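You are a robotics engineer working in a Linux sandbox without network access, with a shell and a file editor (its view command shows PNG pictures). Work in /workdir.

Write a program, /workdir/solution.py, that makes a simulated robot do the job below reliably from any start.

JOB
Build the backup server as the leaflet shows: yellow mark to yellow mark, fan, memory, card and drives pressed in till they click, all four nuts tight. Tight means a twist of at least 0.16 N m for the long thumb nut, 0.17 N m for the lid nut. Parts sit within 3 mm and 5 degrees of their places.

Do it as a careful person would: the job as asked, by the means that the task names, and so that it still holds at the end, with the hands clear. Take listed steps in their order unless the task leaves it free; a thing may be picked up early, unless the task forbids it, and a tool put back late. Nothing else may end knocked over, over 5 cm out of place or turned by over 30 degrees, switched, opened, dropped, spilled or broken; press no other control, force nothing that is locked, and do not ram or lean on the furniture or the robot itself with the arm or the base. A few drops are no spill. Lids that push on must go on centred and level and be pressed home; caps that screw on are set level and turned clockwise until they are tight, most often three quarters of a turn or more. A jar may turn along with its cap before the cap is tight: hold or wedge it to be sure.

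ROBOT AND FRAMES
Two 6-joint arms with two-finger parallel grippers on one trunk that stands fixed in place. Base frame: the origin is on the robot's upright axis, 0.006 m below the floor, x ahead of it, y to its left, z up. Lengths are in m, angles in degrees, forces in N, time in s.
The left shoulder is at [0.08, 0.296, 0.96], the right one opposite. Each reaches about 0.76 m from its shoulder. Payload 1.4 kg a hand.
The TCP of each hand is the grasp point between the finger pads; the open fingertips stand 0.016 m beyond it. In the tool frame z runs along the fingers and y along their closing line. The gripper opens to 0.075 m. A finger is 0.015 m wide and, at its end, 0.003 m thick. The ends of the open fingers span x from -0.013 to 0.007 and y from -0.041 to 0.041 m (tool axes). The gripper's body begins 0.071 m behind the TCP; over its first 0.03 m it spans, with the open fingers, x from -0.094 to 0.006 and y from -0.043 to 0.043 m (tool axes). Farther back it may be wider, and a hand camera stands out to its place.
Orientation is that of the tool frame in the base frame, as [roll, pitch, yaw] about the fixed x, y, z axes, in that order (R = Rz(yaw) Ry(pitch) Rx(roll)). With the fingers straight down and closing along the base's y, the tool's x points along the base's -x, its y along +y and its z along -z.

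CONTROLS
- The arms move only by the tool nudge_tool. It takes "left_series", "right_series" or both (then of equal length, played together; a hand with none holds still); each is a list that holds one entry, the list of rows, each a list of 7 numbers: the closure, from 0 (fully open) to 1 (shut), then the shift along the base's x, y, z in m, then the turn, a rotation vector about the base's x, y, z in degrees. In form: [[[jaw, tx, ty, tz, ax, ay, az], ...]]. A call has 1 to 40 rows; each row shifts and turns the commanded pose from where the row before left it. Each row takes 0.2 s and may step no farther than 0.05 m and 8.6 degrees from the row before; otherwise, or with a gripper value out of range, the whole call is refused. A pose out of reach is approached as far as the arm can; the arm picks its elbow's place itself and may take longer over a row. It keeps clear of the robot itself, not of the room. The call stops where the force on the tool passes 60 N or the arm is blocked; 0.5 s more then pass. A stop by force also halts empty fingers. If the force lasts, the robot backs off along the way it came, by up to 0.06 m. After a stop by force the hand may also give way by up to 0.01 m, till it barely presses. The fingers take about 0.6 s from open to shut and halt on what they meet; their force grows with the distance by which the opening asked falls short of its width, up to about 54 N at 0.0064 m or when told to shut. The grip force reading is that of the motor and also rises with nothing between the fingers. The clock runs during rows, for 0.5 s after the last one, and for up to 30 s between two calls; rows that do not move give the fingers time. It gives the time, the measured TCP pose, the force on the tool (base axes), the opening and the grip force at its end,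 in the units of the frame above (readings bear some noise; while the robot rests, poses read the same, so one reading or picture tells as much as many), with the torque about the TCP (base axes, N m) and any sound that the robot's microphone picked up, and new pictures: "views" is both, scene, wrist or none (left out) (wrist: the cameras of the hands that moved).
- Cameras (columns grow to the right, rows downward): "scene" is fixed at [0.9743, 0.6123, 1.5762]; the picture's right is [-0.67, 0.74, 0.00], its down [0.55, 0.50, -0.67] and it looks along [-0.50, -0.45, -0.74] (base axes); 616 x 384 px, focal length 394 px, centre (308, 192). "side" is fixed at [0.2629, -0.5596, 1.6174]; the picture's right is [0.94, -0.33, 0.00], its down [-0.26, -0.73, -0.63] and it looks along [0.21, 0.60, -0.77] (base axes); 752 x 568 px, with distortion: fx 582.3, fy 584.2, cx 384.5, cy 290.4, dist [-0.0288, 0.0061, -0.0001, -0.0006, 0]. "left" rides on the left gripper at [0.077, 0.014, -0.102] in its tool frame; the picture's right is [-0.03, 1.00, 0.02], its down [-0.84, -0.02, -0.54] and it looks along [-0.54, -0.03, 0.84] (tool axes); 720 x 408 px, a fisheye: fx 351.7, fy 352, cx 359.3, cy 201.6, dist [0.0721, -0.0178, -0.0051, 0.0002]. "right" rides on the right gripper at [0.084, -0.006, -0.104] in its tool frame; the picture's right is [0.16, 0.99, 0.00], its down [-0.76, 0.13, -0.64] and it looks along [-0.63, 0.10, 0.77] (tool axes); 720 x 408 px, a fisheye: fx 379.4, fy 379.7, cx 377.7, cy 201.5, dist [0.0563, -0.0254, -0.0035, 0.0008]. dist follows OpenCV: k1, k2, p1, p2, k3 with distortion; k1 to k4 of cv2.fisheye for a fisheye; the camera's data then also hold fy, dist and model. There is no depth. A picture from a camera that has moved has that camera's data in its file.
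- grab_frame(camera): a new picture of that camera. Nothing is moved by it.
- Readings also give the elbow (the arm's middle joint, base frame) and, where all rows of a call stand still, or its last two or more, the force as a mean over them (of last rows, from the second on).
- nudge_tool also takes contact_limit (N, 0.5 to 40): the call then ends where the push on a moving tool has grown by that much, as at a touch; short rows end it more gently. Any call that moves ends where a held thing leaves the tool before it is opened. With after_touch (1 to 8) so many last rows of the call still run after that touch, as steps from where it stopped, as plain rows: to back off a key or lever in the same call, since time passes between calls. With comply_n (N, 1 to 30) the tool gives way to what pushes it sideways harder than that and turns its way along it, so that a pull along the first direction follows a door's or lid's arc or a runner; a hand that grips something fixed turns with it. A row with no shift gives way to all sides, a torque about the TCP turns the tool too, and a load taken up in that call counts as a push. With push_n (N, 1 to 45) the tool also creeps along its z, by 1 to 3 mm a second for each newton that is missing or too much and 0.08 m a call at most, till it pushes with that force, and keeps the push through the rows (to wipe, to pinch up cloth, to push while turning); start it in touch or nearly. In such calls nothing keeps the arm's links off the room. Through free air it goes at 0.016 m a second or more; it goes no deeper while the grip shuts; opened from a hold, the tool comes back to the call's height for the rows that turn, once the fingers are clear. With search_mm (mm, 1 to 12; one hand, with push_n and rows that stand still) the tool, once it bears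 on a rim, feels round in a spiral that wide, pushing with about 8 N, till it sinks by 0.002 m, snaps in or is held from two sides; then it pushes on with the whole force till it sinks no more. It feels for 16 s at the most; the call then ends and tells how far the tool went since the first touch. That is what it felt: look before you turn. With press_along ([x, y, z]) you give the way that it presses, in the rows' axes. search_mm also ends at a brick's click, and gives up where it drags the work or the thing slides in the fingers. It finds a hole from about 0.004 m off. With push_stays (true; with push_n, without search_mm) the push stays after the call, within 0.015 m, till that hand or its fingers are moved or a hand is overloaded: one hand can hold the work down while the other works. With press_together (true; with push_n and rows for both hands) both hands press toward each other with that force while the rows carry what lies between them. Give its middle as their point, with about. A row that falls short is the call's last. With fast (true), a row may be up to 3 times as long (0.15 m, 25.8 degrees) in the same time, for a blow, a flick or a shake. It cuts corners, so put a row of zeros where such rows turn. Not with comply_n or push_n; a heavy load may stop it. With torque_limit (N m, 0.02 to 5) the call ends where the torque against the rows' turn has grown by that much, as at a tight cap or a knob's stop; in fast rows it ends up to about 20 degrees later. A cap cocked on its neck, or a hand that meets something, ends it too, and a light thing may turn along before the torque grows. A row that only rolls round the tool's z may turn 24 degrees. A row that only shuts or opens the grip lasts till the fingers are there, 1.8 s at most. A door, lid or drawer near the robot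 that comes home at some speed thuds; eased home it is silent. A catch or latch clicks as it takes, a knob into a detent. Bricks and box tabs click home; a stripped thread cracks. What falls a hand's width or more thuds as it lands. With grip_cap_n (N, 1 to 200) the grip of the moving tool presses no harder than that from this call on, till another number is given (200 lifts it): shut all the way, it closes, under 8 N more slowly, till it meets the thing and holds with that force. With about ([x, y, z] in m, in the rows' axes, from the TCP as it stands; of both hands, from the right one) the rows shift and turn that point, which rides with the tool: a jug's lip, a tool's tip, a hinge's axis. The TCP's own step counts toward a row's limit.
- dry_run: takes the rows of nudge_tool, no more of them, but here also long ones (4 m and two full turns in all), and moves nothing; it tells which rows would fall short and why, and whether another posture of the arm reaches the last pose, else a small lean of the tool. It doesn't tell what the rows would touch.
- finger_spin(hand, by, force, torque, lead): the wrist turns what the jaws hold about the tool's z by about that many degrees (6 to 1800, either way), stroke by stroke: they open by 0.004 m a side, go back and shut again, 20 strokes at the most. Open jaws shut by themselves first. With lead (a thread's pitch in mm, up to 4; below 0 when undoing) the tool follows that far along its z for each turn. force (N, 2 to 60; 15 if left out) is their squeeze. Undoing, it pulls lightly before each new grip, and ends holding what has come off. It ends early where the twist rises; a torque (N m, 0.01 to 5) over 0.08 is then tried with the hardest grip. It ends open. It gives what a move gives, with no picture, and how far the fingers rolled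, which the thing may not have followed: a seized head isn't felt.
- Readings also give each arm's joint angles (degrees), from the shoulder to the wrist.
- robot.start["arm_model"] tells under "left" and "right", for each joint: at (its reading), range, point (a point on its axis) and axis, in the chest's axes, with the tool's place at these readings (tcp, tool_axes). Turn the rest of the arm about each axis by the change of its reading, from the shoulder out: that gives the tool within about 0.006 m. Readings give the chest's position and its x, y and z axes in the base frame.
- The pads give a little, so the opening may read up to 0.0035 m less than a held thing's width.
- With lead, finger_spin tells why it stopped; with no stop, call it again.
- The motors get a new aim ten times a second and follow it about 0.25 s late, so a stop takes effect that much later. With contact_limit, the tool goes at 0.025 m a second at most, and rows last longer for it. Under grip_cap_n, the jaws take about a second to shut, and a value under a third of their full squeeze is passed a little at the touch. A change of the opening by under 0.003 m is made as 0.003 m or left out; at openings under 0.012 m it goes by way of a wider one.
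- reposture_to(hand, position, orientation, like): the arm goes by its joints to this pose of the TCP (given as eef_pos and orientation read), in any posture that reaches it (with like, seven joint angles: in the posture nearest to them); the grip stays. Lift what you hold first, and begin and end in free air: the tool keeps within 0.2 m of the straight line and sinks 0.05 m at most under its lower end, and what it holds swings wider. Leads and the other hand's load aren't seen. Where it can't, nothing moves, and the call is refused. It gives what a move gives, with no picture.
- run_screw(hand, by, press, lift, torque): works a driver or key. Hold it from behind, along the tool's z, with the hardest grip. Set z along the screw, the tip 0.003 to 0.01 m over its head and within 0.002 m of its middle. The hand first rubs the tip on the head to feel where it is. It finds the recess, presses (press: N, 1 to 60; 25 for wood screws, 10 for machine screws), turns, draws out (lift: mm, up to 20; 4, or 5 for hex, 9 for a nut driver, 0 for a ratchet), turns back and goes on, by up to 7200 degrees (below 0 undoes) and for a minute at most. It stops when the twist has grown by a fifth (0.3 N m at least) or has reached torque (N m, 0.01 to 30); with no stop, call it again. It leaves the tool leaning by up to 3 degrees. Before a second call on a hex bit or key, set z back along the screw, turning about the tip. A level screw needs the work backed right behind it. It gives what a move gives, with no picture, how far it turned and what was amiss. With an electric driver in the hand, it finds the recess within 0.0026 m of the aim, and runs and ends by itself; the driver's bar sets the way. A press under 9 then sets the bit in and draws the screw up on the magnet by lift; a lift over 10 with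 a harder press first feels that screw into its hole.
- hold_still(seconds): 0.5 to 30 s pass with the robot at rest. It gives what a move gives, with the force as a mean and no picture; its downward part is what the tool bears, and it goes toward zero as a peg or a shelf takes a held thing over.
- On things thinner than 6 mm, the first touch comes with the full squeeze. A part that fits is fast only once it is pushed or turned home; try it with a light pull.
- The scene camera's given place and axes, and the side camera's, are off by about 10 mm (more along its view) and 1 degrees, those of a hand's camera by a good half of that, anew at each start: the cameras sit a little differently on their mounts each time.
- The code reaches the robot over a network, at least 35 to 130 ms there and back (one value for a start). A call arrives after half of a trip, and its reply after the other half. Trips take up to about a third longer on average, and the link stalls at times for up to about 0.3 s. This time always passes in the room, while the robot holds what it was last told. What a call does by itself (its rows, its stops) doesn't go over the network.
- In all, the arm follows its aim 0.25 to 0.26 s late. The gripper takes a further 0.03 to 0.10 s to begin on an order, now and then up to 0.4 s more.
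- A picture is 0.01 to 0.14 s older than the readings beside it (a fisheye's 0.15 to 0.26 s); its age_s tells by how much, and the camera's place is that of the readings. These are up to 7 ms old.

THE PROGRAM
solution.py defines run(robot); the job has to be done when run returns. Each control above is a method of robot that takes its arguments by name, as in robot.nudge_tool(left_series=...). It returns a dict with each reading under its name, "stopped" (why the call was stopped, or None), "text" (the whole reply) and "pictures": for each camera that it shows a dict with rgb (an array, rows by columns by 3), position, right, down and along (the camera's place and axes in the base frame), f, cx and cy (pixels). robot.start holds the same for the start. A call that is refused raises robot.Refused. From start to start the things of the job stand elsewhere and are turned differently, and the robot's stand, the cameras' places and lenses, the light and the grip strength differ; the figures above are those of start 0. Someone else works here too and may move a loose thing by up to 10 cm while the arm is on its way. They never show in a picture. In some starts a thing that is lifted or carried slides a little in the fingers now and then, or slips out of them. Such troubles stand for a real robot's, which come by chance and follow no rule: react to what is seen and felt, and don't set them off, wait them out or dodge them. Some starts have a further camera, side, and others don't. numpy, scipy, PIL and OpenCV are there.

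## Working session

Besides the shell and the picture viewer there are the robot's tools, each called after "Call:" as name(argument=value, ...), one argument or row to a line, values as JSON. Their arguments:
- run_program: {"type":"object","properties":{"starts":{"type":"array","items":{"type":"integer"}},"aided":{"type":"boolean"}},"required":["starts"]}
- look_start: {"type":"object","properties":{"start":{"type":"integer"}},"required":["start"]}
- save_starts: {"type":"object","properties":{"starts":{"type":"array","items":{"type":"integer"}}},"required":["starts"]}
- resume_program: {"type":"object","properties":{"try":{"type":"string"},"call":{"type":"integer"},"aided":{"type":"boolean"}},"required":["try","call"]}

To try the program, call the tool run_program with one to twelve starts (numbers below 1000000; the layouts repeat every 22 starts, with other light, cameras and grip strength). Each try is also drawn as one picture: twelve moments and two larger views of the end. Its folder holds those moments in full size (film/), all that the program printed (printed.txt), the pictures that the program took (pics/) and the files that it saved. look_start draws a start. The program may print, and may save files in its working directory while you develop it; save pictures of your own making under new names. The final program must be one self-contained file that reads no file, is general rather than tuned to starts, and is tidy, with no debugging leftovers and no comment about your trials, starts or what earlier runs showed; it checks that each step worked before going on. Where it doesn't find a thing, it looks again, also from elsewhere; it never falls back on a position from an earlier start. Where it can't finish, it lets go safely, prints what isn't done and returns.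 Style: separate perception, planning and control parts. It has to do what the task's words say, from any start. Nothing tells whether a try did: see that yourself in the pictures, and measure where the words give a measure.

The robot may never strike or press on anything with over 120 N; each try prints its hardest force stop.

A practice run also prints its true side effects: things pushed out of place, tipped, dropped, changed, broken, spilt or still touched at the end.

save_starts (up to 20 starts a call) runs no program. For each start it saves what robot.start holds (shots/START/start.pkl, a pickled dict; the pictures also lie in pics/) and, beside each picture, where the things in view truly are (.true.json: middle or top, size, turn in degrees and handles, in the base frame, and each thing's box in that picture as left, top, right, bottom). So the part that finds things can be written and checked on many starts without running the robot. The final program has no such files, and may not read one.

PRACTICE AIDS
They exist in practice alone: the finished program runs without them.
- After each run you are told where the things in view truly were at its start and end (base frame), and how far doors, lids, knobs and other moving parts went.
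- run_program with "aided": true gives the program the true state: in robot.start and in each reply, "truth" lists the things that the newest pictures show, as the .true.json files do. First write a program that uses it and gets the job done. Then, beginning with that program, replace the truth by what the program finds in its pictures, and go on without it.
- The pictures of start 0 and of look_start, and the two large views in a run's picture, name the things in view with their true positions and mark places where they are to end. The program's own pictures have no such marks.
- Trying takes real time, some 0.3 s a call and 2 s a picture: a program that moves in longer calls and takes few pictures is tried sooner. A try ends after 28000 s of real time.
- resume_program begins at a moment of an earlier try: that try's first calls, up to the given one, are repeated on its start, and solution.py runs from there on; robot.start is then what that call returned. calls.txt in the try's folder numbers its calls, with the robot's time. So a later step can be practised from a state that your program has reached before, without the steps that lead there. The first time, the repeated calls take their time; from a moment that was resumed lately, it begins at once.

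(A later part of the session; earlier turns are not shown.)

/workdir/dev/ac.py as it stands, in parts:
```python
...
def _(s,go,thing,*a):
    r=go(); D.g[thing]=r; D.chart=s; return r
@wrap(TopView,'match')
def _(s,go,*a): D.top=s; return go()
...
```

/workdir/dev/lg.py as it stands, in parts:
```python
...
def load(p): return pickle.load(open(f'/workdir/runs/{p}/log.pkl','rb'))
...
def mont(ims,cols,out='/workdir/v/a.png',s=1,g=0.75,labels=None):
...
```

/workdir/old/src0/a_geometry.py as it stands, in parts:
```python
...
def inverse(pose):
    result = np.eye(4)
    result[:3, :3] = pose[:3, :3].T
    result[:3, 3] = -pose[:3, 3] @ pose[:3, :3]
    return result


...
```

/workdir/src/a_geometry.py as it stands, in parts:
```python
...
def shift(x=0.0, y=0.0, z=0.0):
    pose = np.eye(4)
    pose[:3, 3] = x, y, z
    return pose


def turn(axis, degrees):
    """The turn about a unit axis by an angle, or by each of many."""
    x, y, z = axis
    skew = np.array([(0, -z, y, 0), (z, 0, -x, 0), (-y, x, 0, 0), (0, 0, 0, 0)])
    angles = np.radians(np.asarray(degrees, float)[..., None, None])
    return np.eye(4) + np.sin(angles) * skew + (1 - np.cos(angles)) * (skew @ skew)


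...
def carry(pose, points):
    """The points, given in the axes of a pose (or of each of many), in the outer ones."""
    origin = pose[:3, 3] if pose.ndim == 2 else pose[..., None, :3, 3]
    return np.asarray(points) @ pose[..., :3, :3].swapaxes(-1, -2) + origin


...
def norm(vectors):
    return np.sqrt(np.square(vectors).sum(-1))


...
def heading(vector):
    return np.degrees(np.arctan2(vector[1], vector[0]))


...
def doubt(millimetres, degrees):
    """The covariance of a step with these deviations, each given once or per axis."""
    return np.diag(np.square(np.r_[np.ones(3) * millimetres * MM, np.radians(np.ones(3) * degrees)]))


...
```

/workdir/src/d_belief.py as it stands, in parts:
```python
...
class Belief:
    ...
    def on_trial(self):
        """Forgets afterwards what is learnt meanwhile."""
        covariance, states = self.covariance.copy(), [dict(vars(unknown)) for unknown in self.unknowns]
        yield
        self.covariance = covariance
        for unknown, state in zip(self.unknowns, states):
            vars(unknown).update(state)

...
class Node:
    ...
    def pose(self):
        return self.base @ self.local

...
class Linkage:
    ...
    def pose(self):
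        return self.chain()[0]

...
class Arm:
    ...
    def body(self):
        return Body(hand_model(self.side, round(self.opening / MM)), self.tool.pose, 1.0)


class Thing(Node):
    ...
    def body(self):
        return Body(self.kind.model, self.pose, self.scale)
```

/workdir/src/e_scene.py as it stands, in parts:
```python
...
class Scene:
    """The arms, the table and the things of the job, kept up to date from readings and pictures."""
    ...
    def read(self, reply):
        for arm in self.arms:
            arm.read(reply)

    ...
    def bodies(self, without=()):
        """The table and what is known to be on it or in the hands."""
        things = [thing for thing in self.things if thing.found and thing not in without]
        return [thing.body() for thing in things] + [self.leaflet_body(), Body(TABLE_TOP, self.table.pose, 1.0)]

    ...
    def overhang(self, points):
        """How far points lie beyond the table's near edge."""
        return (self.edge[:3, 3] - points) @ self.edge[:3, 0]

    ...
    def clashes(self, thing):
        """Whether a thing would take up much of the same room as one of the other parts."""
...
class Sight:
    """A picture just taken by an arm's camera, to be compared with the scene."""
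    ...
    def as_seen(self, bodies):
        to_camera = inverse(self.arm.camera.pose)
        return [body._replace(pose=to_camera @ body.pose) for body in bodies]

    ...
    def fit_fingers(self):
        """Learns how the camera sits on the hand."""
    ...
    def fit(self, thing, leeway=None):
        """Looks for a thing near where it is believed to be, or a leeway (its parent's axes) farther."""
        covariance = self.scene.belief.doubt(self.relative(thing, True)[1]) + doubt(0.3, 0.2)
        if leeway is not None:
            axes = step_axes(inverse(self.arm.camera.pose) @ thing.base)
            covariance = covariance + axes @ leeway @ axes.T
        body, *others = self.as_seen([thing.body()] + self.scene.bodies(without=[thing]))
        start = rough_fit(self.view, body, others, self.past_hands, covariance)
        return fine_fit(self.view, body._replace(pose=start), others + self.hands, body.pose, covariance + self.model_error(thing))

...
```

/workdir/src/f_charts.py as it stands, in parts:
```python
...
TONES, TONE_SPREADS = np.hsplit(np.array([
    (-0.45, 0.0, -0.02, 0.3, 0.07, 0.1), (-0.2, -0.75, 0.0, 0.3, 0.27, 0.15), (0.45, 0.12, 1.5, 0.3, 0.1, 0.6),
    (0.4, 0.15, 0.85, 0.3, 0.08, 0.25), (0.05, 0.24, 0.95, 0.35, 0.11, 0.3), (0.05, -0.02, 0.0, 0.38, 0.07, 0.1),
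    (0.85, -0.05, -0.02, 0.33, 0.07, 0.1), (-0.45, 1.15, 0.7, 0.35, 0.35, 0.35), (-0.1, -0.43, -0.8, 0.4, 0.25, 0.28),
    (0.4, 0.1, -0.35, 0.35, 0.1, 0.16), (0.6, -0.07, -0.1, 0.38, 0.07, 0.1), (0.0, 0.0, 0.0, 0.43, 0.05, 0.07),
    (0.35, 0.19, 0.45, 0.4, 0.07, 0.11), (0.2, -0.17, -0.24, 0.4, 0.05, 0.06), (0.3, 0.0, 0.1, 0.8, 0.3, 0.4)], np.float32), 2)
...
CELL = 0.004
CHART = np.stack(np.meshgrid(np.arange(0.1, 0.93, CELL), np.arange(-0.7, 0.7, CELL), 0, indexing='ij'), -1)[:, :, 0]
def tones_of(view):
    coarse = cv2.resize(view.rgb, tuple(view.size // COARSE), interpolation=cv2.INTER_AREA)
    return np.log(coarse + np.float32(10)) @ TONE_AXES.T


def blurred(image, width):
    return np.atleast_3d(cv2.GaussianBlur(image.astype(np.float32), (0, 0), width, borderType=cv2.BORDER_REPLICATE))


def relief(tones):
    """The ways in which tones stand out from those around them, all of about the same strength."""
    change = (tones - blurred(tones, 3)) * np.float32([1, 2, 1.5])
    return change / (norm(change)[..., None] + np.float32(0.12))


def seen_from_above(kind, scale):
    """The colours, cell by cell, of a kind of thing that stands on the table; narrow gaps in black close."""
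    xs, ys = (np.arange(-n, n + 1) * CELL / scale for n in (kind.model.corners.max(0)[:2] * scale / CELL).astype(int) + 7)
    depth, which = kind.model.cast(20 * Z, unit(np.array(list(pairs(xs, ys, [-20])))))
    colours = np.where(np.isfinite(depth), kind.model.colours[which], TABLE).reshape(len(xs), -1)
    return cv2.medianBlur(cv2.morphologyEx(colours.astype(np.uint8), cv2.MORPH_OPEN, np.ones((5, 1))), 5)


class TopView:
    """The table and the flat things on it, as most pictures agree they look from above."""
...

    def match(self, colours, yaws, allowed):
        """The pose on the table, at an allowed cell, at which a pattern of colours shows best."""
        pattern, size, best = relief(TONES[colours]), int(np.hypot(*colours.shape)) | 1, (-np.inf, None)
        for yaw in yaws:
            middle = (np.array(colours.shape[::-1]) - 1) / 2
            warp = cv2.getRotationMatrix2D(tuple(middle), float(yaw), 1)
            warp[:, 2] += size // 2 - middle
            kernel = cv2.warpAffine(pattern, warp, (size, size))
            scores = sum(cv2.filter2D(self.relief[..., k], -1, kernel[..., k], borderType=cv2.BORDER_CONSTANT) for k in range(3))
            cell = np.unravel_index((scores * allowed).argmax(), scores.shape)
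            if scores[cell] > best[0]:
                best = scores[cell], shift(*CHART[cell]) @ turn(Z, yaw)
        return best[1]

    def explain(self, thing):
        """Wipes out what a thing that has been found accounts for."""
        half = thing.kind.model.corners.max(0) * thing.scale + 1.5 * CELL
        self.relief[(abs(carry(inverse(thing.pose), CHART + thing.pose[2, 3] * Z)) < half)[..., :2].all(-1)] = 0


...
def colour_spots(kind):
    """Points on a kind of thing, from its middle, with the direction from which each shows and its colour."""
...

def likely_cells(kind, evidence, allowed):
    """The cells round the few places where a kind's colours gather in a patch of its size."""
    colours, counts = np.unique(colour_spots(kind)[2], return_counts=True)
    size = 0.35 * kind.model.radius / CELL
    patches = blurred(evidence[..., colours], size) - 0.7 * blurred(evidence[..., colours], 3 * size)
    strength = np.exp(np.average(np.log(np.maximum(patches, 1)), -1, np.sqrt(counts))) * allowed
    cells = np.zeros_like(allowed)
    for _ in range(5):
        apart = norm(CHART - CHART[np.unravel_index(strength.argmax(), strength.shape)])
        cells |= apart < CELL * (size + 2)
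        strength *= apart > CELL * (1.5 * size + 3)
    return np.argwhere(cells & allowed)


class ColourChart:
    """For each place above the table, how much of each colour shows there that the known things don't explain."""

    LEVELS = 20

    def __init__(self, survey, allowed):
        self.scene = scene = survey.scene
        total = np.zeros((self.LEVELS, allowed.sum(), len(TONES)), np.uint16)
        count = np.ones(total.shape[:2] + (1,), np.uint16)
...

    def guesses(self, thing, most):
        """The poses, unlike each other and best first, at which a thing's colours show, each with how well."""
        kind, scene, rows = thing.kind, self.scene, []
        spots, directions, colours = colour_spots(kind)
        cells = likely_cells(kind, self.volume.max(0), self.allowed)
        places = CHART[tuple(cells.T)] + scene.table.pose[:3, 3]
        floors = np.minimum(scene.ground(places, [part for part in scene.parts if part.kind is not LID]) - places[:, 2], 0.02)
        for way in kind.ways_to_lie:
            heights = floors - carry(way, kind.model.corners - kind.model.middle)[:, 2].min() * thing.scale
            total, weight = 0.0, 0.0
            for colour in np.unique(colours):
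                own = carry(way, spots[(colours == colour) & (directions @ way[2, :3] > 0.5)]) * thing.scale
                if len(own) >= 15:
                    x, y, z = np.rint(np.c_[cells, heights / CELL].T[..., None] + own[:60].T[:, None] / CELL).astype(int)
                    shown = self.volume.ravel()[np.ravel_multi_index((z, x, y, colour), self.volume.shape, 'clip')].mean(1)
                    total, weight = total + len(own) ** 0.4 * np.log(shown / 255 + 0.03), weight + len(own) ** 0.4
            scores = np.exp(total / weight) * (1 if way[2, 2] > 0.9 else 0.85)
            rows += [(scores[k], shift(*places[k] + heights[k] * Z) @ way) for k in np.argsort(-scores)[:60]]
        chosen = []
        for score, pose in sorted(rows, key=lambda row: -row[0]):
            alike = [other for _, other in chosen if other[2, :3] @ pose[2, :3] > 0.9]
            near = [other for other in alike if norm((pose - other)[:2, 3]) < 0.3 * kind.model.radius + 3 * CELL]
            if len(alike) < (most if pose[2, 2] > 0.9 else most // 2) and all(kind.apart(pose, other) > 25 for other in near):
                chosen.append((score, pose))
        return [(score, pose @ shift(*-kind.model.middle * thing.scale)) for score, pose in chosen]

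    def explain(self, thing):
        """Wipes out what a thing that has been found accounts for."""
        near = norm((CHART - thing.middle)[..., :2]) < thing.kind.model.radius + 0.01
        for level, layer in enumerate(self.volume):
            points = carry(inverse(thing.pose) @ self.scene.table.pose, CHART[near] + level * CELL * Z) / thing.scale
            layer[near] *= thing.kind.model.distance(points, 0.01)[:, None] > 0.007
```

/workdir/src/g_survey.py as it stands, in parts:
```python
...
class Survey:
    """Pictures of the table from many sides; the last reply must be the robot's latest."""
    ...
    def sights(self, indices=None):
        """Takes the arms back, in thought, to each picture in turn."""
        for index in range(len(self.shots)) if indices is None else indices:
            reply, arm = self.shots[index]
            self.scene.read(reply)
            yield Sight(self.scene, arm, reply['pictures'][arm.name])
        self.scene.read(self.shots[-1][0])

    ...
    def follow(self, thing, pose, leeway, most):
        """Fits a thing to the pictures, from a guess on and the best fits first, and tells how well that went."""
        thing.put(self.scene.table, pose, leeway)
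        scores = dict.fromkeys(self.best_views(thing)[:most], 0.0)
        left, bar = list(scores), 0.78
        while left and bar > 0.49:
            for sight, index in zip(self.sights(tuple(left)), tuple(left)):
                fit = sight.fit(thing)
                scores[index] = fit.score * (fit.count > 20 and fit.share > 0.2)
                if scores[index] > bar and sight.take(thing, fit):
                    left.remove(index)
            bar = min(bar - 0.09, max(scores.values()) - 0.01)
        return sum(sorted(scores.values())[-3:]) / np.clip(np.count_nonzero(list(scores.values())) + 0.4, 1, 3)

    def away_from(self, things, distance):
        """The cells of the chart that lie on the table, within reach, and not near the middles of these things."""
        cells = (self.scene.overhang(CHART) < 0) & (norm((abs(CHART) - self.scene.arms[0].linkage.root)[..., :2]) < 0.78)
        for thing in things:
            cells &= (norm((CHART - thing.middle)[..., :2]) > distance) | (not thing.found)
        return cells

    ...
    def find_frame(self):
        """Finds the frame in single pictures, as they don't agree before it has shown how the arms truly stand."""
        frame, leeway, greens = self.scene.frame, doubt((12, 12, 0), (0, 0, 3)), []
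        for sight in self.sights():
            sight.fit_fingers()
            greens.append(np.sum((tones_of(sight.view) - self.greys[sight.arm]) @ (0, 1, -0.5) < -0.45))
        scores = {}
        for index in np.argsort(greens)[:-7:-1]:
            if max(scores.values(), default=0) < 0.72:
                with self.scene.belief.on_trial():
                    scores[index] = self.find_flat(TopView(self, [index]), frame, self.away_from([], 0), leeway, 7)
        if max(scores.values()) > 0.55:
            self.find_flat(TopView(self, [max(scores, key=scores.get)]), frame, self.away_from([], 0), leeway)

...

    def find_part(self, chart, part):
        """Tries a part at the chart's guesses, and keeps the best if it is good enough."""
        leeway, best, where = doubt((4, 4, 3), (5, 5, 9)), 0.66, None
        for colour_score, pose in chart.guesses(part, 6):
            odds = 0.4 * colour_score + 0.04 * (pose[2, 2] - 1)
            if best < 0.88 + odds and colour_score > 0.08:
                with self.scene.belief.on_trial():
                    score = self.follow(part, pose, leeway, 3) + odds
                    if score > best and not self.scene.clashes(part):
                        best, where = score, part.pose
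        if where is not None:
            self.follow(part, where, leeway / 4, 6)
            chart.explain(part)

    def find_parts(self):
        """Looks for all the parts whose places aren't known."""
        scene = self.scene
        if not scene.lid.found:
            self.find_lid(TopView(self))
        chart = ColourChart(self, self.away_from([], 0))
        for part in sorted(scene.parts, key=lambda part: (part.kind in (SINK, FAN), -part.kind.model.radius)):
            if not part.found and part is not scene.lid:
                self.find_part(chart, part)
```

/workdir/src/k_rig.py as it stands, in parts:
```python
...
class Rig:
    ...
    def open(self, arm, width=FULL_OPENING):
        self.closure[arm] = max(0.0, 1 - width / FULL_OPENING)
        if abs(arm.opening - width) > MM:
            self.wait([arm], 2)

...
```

View /workdir/v/a.png

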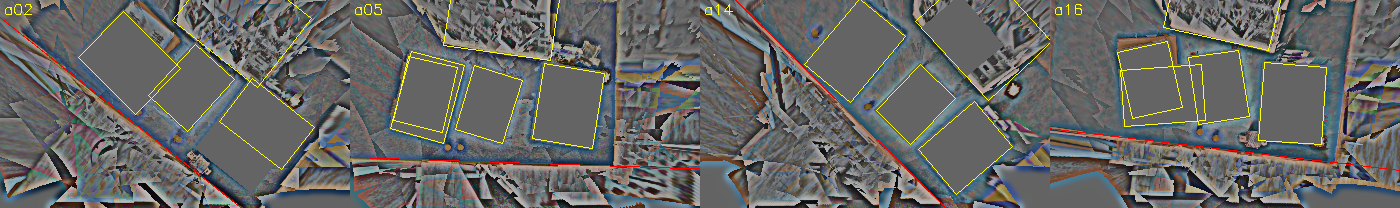

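```bash
cd /workdir/dev; grep -n -A8 "^SURVEY" x1.py; cat e2.py lg.py; cat > tmp.py <<'E'
from e2 import *
ims=[]
for n in ['a02','a14']:
    L,ref=pickle.load(open('/workdir/surv/%s.pkl'%n,'rb')); sc=Scene(L[0]); S=Survey(sc,L); S.find_frame(); top=TopView(S)
    im=(100+100*top.relief@inverse(TONE_AXES).T).clip(0,255).astype(np.uint8); ims.append(cv2.resize(im[::-1,::-1].copy(),None,fx=2,fy=2))
    print(len(L),[ (t.kind.name,t.pose[:3,3].round(2)) for t in ref.things if t.kind in(LID,FRAME,PARTS_BOARD)])
mont(ims,2,g=1)
E
rm -f ../v/a.png; python tmp.py
```

```text
2:SURVEY=[((-5,.30,.94,-12,0,0),(42,.33,.94,-5,0,-20)),((0,.42,.95,8,-15,80),(30,.46,.95,15,10,-90)),((0,.44,.95,10,10,-80),(20,.44,.95,10,-10,70))]
3:SURVEY+=[p[::-1] for p in SURVEY[::-1]]
4-Scene.overhang=lambda s,poses:0.285-carry(poses,FRAME.model.corners*s.scale)[...,0].min(-1)
5-def aided_init(sc,L):
6-    TT=all_truth([(0,r) for r in L]); T=truth_of(sc,TT); s0=T[sc.frame]['size'][0]/.26; z0=T[sc.frame]['centre'][2]-.055*s0
7-    for th in(sc.frame,sc.board):
8-        p=true_poses(T[th],th.kind,s0)[0]; p[2,3]=.74; th.put(sc.table,p,doubt((3,3,0),(0,0,.7)))
9-    for rnd in(0,1):
10-      for r in L:
11-        for a in sc.arms: a.read(r)
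import sys,glob,os,time; sys.path.insert(0,'/workdir/dev')
os.environ.setdefault('OPENBLAS_NUM_THREADS','1')
from lg import *
cv2.setNumThreads(1)
for _f in sorted(glob.glob('/workdir/src/*.py')): exec(compile(open(_f).read(),_f,'exec'))
np.set_printoptions(precision=2,suppress=True,linewidth=200)
exec(open('/workdir/dev/aid.py').read())
exec(compile(open('/workdir/dev/harness.py').read(),'harness.py','exec'))
SURV=sorted((int(d.split('start')[1])%22,d.split('/')[-1]) for d in glob.glob('/workdir/runs/00[67]_start*'))
import pickle,numpy as np,cv2
def load(p): return pickle.load(open(f'/workdir/runs/{p}/log.pkl','rb'))
def pics(L,tags):
    return [(i,h,r['pictures'][h],r) for i,(t,r,c) in enumerate(L) if t in tags for h in r['pictures'] if h in('left','right')]
def mont(ims,cols,out='/workdir/v/a.png',s=1,g=0.75,labels=None):
    ims=[cv2.resize(i,None,fx=s,fy=s,interpolation=cv2.INTER_CUBIC if s>1 else cv2.INTER_AREA) for i in ims]
    ims=[(255*(i/255.)**g).astype(np.uint8) for i in ims]
    if labels:
        for i,l in zip(ims,labels): cv2.putText(i,str(l),(3,14),0,0.5,(255,255,0),1)
    h=max(i.shape[0] for i in ims); w=max(i.shape[1] for i in ims); rows=(len(ims)+cols-1)//cols
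    o=np.zeros((rows*h,cols*w,3),np.uint8)
    for k,i in enumerate(ims): o[k//cols*h:k//cols*h+i.shape[0],k%cols*w:k%cols*w+i.shape[1]]=i
    cv2.imwrite(out,o[...,::-1])
7 [('server frame', array([ 0.58, -0.07,  0.74])), ('parts board', array([ 0.39, -0.29,  0.74])), ('server lid', array([0.74, 0.17, 0.75]))]
7 [('server frame', array([ 0.51, -0.17,  0.74])), ('parts board', array([ 0.34, -0.36,  0.74])), ('server lid', array([0.74, 0.06, 0.75]))]
```

View /workdir/v/a.png

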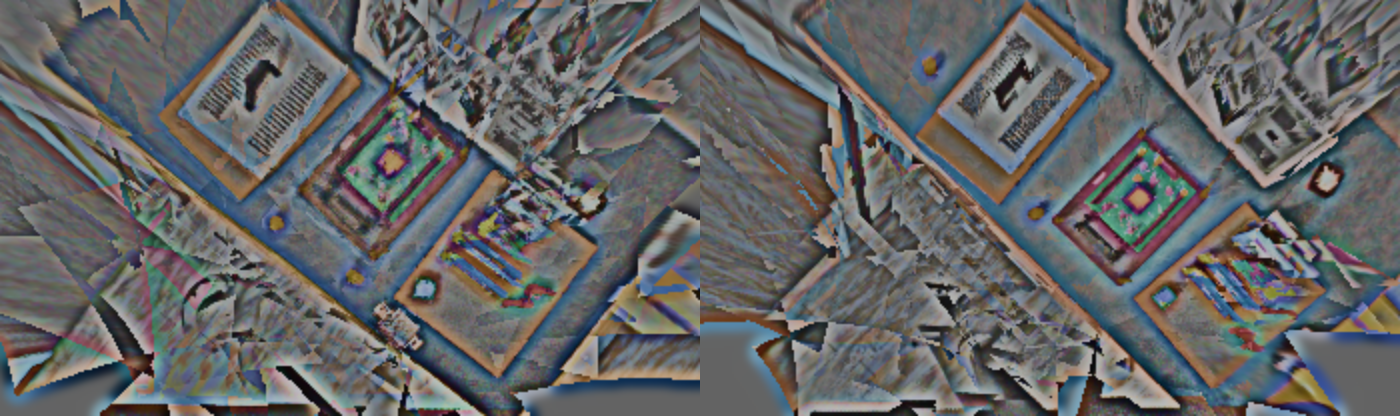

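```bash
cd /workdir; python - <<'E'
p='src/f_charts.py'; s=open(p).read()
s=s.replace("kind.model.colours[which], TABLE).reshape(len(xs), -1)","kind.model.colours[which], WOOD if kind is LID else TABLE).reshape(len(xs), -1)")
a=s.index('    def match(self'); b=s.index('    def explain(self, thing)')
s=s[:a]+'''    def matches(self, colours, yaws, allowed):
        """Poses on the table, at allowed cells and best first, at which a pattern of colours shows."""
        pattern, size = relief(TONES[colours]), int(np.hypot(*colours.shape)) | 1
        best, turns = np.zeros((2,) + allowed.shape)
        for yaw in yaws:
            middle = (np.array(colours.shape[::-1]) - 1) / 2
            warp = cv2.getRotationMatrix2D(tuple(middle), float(yaw), 1)
            warp[:, 2] += size // 2 - middle
            kernel = cv2.warpAffine(pattern, warp, (size, size))
            scores = sum(cv2.filter2D(self.relief[..., k], -1, kernel[..., k], borderType=cv2.BORDER_CONSTANT) for k in range(3))
            best, turns = np.maximum(best, scores * allowed), np.where(scores > best, yaw, turns)
        while True:
            cell = np.unravel_index(best.argmax(), best.shape)
            yield shift(*CHART[cell]) @ turn(Z, turns[cell])
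            best *= 1 - np.exp(-norm(CHART - CHART[cell]) / 0.02)

'''+s[b:]
open(p,'w').write(s)
p='src/g_survey.py'; s=open(p).read()
a=s.index('    def away_from'); b=s.index('    def find_part(self')
s=s[:a]+'''    def open_cells(self, *things):
        """The cells of the chart that lie on the table, within reach, and neither under the leaflet nor near these things."""
        scene = self.scene
        cells = (scene.overhang(CHART) < 0) & (norm((abs(CHART) - scene.arms[0].linkage.root)[..., :2]) < 0.78)
        back, aside, _ = np.moveaxis(carry(inverse(scene.leaflet), CHART), -1, 0)
        cells &= (back < 0) | (abs(aside) > 0.2 + back / 2)
        for thing in things:
            cells &= (norm((CHART - thing.middle)[..., :2]) > 0.2) | (not thing.found)
        return cells

    def find_flat(self, top, thing, allowed, leeway, least):
        """Tries a large flat thing where the top view suggests it, and keeps the best if it is good enough."""
        colours, best, where = seen_from_above(thing.kind, thing.scale), least, None
        for pose in itertools.islice(top.matches(colours, range(0, 180, 4), allowed), 5):
            pose = self.scene.table.pose @ pose @ shift(z=0.006 * (thing.kind is LID))
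            if best < 0.9:
                with self.scene.belief.on_trial():
                    score = self.follow(thing, pose, leeway, 5)
                best, where = (score + 0.03, pose) if score > best else (best, where)
        if where is not None:
            self.follow(thing, where, leeway, None)
            top.explain(thing)

    def find_frame(self):
        """Finds the frame in single pictures, as they don't agree before it has shown how the arms truly stand."""
        scene, leeway, greens, trials = self.scene, doubt((12, 12, 0), (0, 0, 3)), [], [(0.55, None)]
        for sight in self.sights():
            sight.fit_fingers()
            greens.append(np.sum((tones_of(sight.view) - self.greys[sight.arm]) @ (0, 1, -0.5) < -0.45))
        for index in np.argsort(greens)[:-7:-1]:
            if trials[-1][0] < 0.72:
                matches = TopView(self, [index]).matches(seen_from_above(FRAME, scene.scale), range(0, 360, 4), self.open_cells())
                pose = scene.table.pose @ next(matches)
                with scene.belief.on_trial():
                    trials.append((self.follow(scene.frame, pose, leeway, 7), pose))
        pose = max(trials, key=lambda trial: trial[0])[1]
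        if pose is not None:
            self.follow(scene.frame, pose, leeway, None)

    def find_workplace(self):
        """Finds the table's edge, the leaflet, the lid and the boards round the frame."""
        scene, frame, top = self.scene, self.scene.frame, TopView(self)
        top.explain(frame)
        nearer = norm(CHART) < norm(frame.pose[:2, 3]) - 0.08
        scene.edge = next(top.matches(np.repeat([[WOOD] * 251, [TABLE] * 251], 6, axis=0), np.arange(-60, 60, 0.7), nearer))
        back, aside, _ = np.moveaxis((CHART - frame.middle) @ scene.edge[:3, :3], -1, 0)
        yaws, behind = heading(scene.edge[:, 0]) + np.arange(-24, 25, 3), (back > 0.1) & (abs(aside) < 0.2)
        scene.leaflet = next(top.matches(np.repeat([[TABLE] * 91, [WHITE] * 91], 8, axis=0), yaws, behind))
        self.find_lid(top)
        for board, other in (scene.board, scene.lid), (scene.lid_board, scene.board):
            self.find_flat(top, board, self.open_cells(frame, other) & (scene.overhang(CHART) < -0.1), ON_TABLE, 0.5)

    def find_lid(self, top):
        self.find_flat(top, self.scene.lid, self.open_cells(), doubt((8, 8, 3), (1.5, 1.5, 3)), 0.7)

'''+s[b:]
s=s.replace("self.away_from([], 0)","self.open_cells()")
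open(p,'w').write(s)
E
cd dev; sed -i "s/@wrap(TopView,'match')/@wrap(TopView,'matches')/" ac.py; rm -f ../v/a.png; W=1 python ac.py '*' > /tmp/o.txt 2>&1; cat /tmp/o.txt
```

```text
a00 cpu 8+0; a01 cpu 11+0; a02 cpu 11+0; a03 cpu 11+0
   lid board 64mm 90° | 0.85:12/0 0.92:64/90 0.92:64/90 | g 0.00:64/90
a04 cpu 8+0; a05 cpu 11+0; a06 cpu 11+0
   lid board 67mm 89° | 0.00:6/1 0.67:67/89 0.19:942/85 0.05:940/85 0.48:8 | g 0.00:67/89
a07 cpu 11+0; a08 cpu 12+0; a09 cpu 12+0; a10 cpu 9+0; a11 cpu 12+0; a12 cpu 10+0
   lid board 999mm 0° | 0.00:5/2 0.25:927/78 0.29:886/14 0.00:81/90 0.29:8 | g 0.00:628/74
a13 cpu 11+0; a14 cpu 9+0; a15 cpu 11+0; a16 cpu 11+0; a17 cpu 11+0; a18 cpu 11+0; a19 cpu 12+0
   lid board 73mm 90° | 0.00:13/1 0.77:74/90 0.00:13/1 0.40:71/89 0.00:63/ | g 0.00:73/90
a20 cpu 9+0; a21 cpu 10+0; b01 cpu 12+0; b03 cpu 12+0; b08 cpu 11+0; b09 cpu 11+0; b11 cpu 10+0; b15 cpu 12+0; b32 cpu 9+0; b41 cpu 11+0
   lid board 69mm 89° | 0.00:13/1 0.00:885/17 0.76:70/89 0.51:897/20 0.00: | g 0.00:69/89

server frame    30 d 0.0 a 0.0/0.0 fit 0.81/0.76 col 0.00/0.00 n 2.0
parts board     30 d 2.4 a 0.4/0.9 fit 0.87/0.76 col 0.00/0.00 n 5.1
lid board       25 d 7.0 a 0.3/1.1 fit 0.93/0.80 col 0.00/0.00 n 4.2
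server lid      30 d 2.8 a 0.5/1.0 fit 0.99/0.97 col 0.00/0.00 n 2.0
```

```bash
cd /workdir/dev; cat > tmp.py <<'E'
from e2 import *
L,ref=pickle.load(open('/workdir/surv/a06.pkl','rb')); sc=Scene(L[0]); S=Survey(sc,L); S.find_frame()
f0=Sight.fit
def f(s,th,*a):
    r=f0(s,th,*a)
    if th is sc.lid_board and n[0]<7: print(r.score,r.share,r.count,th.pose[:3,3],th.scale,sc.lid.pose[:3,3]-sc.table.pose[:3,3]); n[0]+=1
    return r
n=[0]; Sight.fit=f; np.set_printoptions(precision=4)
S.find_workplace()
E
python tmp.py
```

```text
0.0 0.0 0 [0.532  0.408  0.7293] 1.0 [0.5389 0.4598 0.0078]
0.0 0.0 0 [0.532  0.408  0.7293] 1.0 [0.5389 0.4598 0.0078]
0.0 0.0 0 [0.532  0.408  0.7293] 1.0 [0.5389 0.4598 0.0078]
0.0 0.0 0 [0.532  0.408  0.7293] 1.0 [0.5389 0.4598 0.0078]
0.0 0.0 0 [0.532  0.408  0.7293] 1.0 [0.5389 0.4598 0.0078]
0.535714328289032 0.8759124087591241 280 [0.484  0.456  0.7293] 1.0 [0.5389 0.4598 0.0078]
0.47488582134246826 0.8898305084745762 219 [0.484  0.456  0.7293] 1.0 [0.5389 0.4598 0.0078]
```

```bash
cd /workdir; python - <<'E'
p='src/e_scene.py'; s=open(p).read()
s=s.replace('''        body, *others = self.as_seen([thing.body()] + self.scene.bodies(without=[thing]))
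''','''        body, *others, table = self.as_seen([thing.body()] + self.scene.bodies(without=[thing]))
        others.append(table._replace(pose=table.pose @ shift(z=-0.03)))
''')
open(p,'w').write(s)
p='src/g_survey.py'; s=open(p).read()
s=s.replace('''        colours, best, where = seen_from_above(thing.kind, thing.scale), least, None
        for pose in itertools.islice(top.matches(colours, range(0, 180, 4), allowed), 5):
''','''        colours, best, where = seen_from_above(thing.kind, thing.scale), least, None
        yaws = range(0, 180, 4) if thing.kind is LID else heading(self.scene.edge[:, 1]) + np.arange(-40, 41, 4)
        for pose in itertools.islice(top.matches(colours, yaws, allowed), 4):
''').replace("if best < 0.9:","if best < least + 0.25:")
a=s.index('    def find_part(self'); b=s.index('    def find_parts')
s=s[:a]+'''    def find_part(self, chart, part):
        """Tries a part at the chart's guesses, and keeps the best if it is good enough."""
        leeway, best, where = doubt((4, 4, 3), (5, 5, 9)), 0.66, None
        for cells in itertools.islice(chart.likely_cells(part.kind), 4):
            for colour_score, pose in chart.guesses(part, cells, 6) if best < 0.85 else []:
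                odds = 0.4 * colour_score + 0.04 * (pose[2, 2] - 1) - 0.25 * (pose[2, 2] < -0.5)
                if best < 0.88 + odds and colour_score > 0.08:
                    with self.scene.belief.on_trial():
                        score = self.follow(part, pose, leeway, 3) + odds
                        if score > best and not self.scene.clashes(part):
                            best, where = score, part.pose
        if where is not None:
            self.follow(part, where, leeway / 4, 6)
            chart.explain(part)

'''+s[b:]
s=s.replace("fit.count > 20 and","fit.count > 15 and")
open(p,'w').write(s)
p='src/f_charts.py'; s=open(p).read()
a=s.index('def likely_cells'); b=s.index('class ColourChart')
s=s[:a]+s[b:]
s=s.replace('''    def guesses(self, thing, most):
''','''    def likely_cells(self, kind):
        """The cells round the places where a kind's colours gather in a patch of its size, a few places at a time."""
        colours, counts = np.unique(colour_spots(kind)[2], return_counts=True)
        size = 0.35 * kind.model.radius / CELL
        evidence = self.volume[..., colours].max(0)
        patches = blurred(evidence, size) - 0.7 * blurred(evidence, 3 * size)
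        strength = np.exp(np.average(np.log(np.maximum(patches, 1)), -1, np.sqrt(counts))) * self.allowed
        while True:
            cells = np.zeros_like(self.allowed)
            for _ in range(4):
                apart = norm(CHART - CHART[np.unravel_index(strength.argmax(), strength.shape)])
                cells |= apart < CELL * (size + 2)
                strength *= apart > CELL * (1.5 * size + 3)
            yield np.argwhere(cells & self.allowed)

    def guesses(self, thing, cells, most):
''').replace("        cells = likely_cells(kind, self.volume.max(0), self.allowed)\n","")
open(p,'w').write(s)
E
cd dev; sed -i 's/D.g\[thing\]=r;/D.g.setdefault(thing,r);/' ac.py; rm -f ../v/a.png; timeout 570 python ac.py '*' > /tmp/o.txt 2>&1; cat /tmp/o.txt
```

```text
a00 cpu 8+19; a01 cpu 8+19; a02 cpu 8+17; a03 cpu 9+12; a04 cpu 8+22; a05 cpu 8+21
   memory module 3mm 16° | 0.82:2/2 0.77:15/179 0.26:22/142 0.93:4/15 0.96:4/ | g 0.31:3/12 0.30:8/172 0.22:21/175
   lid nut 2mm 14° | 0.15:790/0 0.15:806/0 0.12:793/90 0.11:790/90 0.18 | g 0.72:790/0 0.70:806/0 0.61:794/90
a06 cpu 7+25
   backup drive 152mm 82° | 0.74:1/0 0.72:1/1 0.46:5/91 0.44:18/99 0.13:15/91  | g 0.25:12/18 0.24:7/12 0.24:12/90
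a07 cpu 10+21; a08 cpu 9+13; a09 cpu 8+14; a10 cpu 8+21; a11 cpu 8+25; a12 cpu 8+22; a13 cpu 9+16
   heat sink 999mm 0° | 0.28:1082/180 0.22:1082/180 0.26:1082/180 0.00:319 | g 0.46:1082/180 0.44:1082/180 0.42:1082/180
   lid nut 3mm 9° | 0.00:759/0 0.29:582/0 0.00:759/180 0.74:1/2 0.24:5 | g 0.40:759/0 0.39:582/0 0.36:759/180
a14 cpu 7+23
   heat sink 999mm 0° | 0.37:334/23 0.30:326/180 0.30:306/92 0.26:316/53 0 | g 0.32:334/23 0.30:326/180 0.28:306/92
a15 cpu 9+18
   heat sink 999mm 0° | 0.24:402/12 0.19:403/40 0.21:400/21 0.11:400/50 0. | g 0.46:402/12 0.43:403/40 0.41:400/21
a16 cpu 8+14; a17 cpu 8+15
   long thumb nut 4mm 85° | 0.93:4/85 0.95:4/85 | g 0.55:9/97 0.54:4/140 0.52:4/83
   long thumb nut 5mm 145° | 0.92:5/145 0.92:5/144 | g 0.53:4/140 0.50:4/40 0.47:18/27
   processor fan 16mm 23° | 0.75:15/24 0.44:22/17 0.63:16/12 0.42:34/19 0.37:4 | g 0.35:16/33 0.33:19/29 0.33:15/9
a18 cpu 8+21
   long thumb nut 3mm 11° | 0.48:8/173 0.75:4/12 0.76:4/1 0.66:23/81 0.54:11/1 | g 0.66:5/167 0.64:3/13 0.61:7/7
a19 cpu 9+25; a20 cpu 8+18
   long thumb nut 5mm 138° | 0.67:4/139 0.38:6/38 0.66:3/135 0.39:18/82 0.00:18 | g 0.63:7/142 0.57:6/38 0.54:2/112
a21 cpu 9+19
   lid nut 1mm 10° | 0.10:825/0 0.16:782/0 0.18:764/0 0.19:841/0 0.14:7 | g 0.70:825/0 0.68:782/0 0.64:764/0
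b01 cpu 9+11
   long thumb nut 3mm 120° | 0.99:3/121 0.98:3/120 | g 0.66:2/116 0.63:3/51 0.59:7/142
b03 cpu 9+19; b08 cpu 9+24
   lid nut 999mm 0° | 0.23:443/0 0.34:437/0 0.01:609/0 0.28:443/90 0.26: | g 0.81:443/0 0.77:437/0 0.70:609/0
   lid nut 999mm 0° | 0.23:443/0 0.34:437/0 0.01:609/0 0.28:443/90 0.26: | g 0.81:443/0 0.77:437/0 0.70:609/0
b09 cpu 8+18; b11 cpu 9+21; b15 cpu 8+20
   lid nut 330mm 3° | 0.42:351/5 0.22:619/0 0.44:350/92 0.28:358/90 0.34 | g 0.52:354/0 0.49:619/0 0.47:354/90
b32 cpu 8+23; b41 cpu 8+28; 
server frame    30 d 0.0 a 0.0/0.0 fit 0.82/0.77 col 0.00/0.00 n 2.0
parts board     30 d 2.1 a 0.4/0.8 fit 0.87/0.75 col 0.00/0.00 n 2.1
lid board       30 d 7.0 a 0.3/1.0 fit 0.94/0.80 col 0.00/0.00 n 2.0
processor       30 d 2.0 a 1.1/1.7 fit 0.99/0.96 col 0.36/0.30 n 2.3
heat sink       27 d 3.2 a 1.2/2.8 fit 0.89/0.83 col 0.48/0.33 n 6.2
long thumb nut  55 d 3.1 a 1.3/6.3 fit 0.94/0.57 col 0.62/0.42 n 4.1
processor fan   29 d 4.0 a 1.7/5.6 fit 0.84/0.74 col 0.51/0.34 n 9.1
memory module   59 d 1.9 a 2.4/7.9 fit 0.92/0.78 col 0.30/0.20 n 7.4
network card    30 d 2.4 a 1.2/2.9 fit 0.79/0.64 col 0.35/0.29 n 30.2
backup drive    59 d 2.5 a 0.9/2.6 fit 0.87/0.66 col 0.41/0.23 n 8.7
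server lid      30 d 2.6 a 0.5/1.0 fit 0.99/0.97 col 0.00/0.00 n 2.0
lid nut         54 d 2.4 a 3.6/8.2 fit 0.91/0.63 col 0.62/0.44 n 6.3
```

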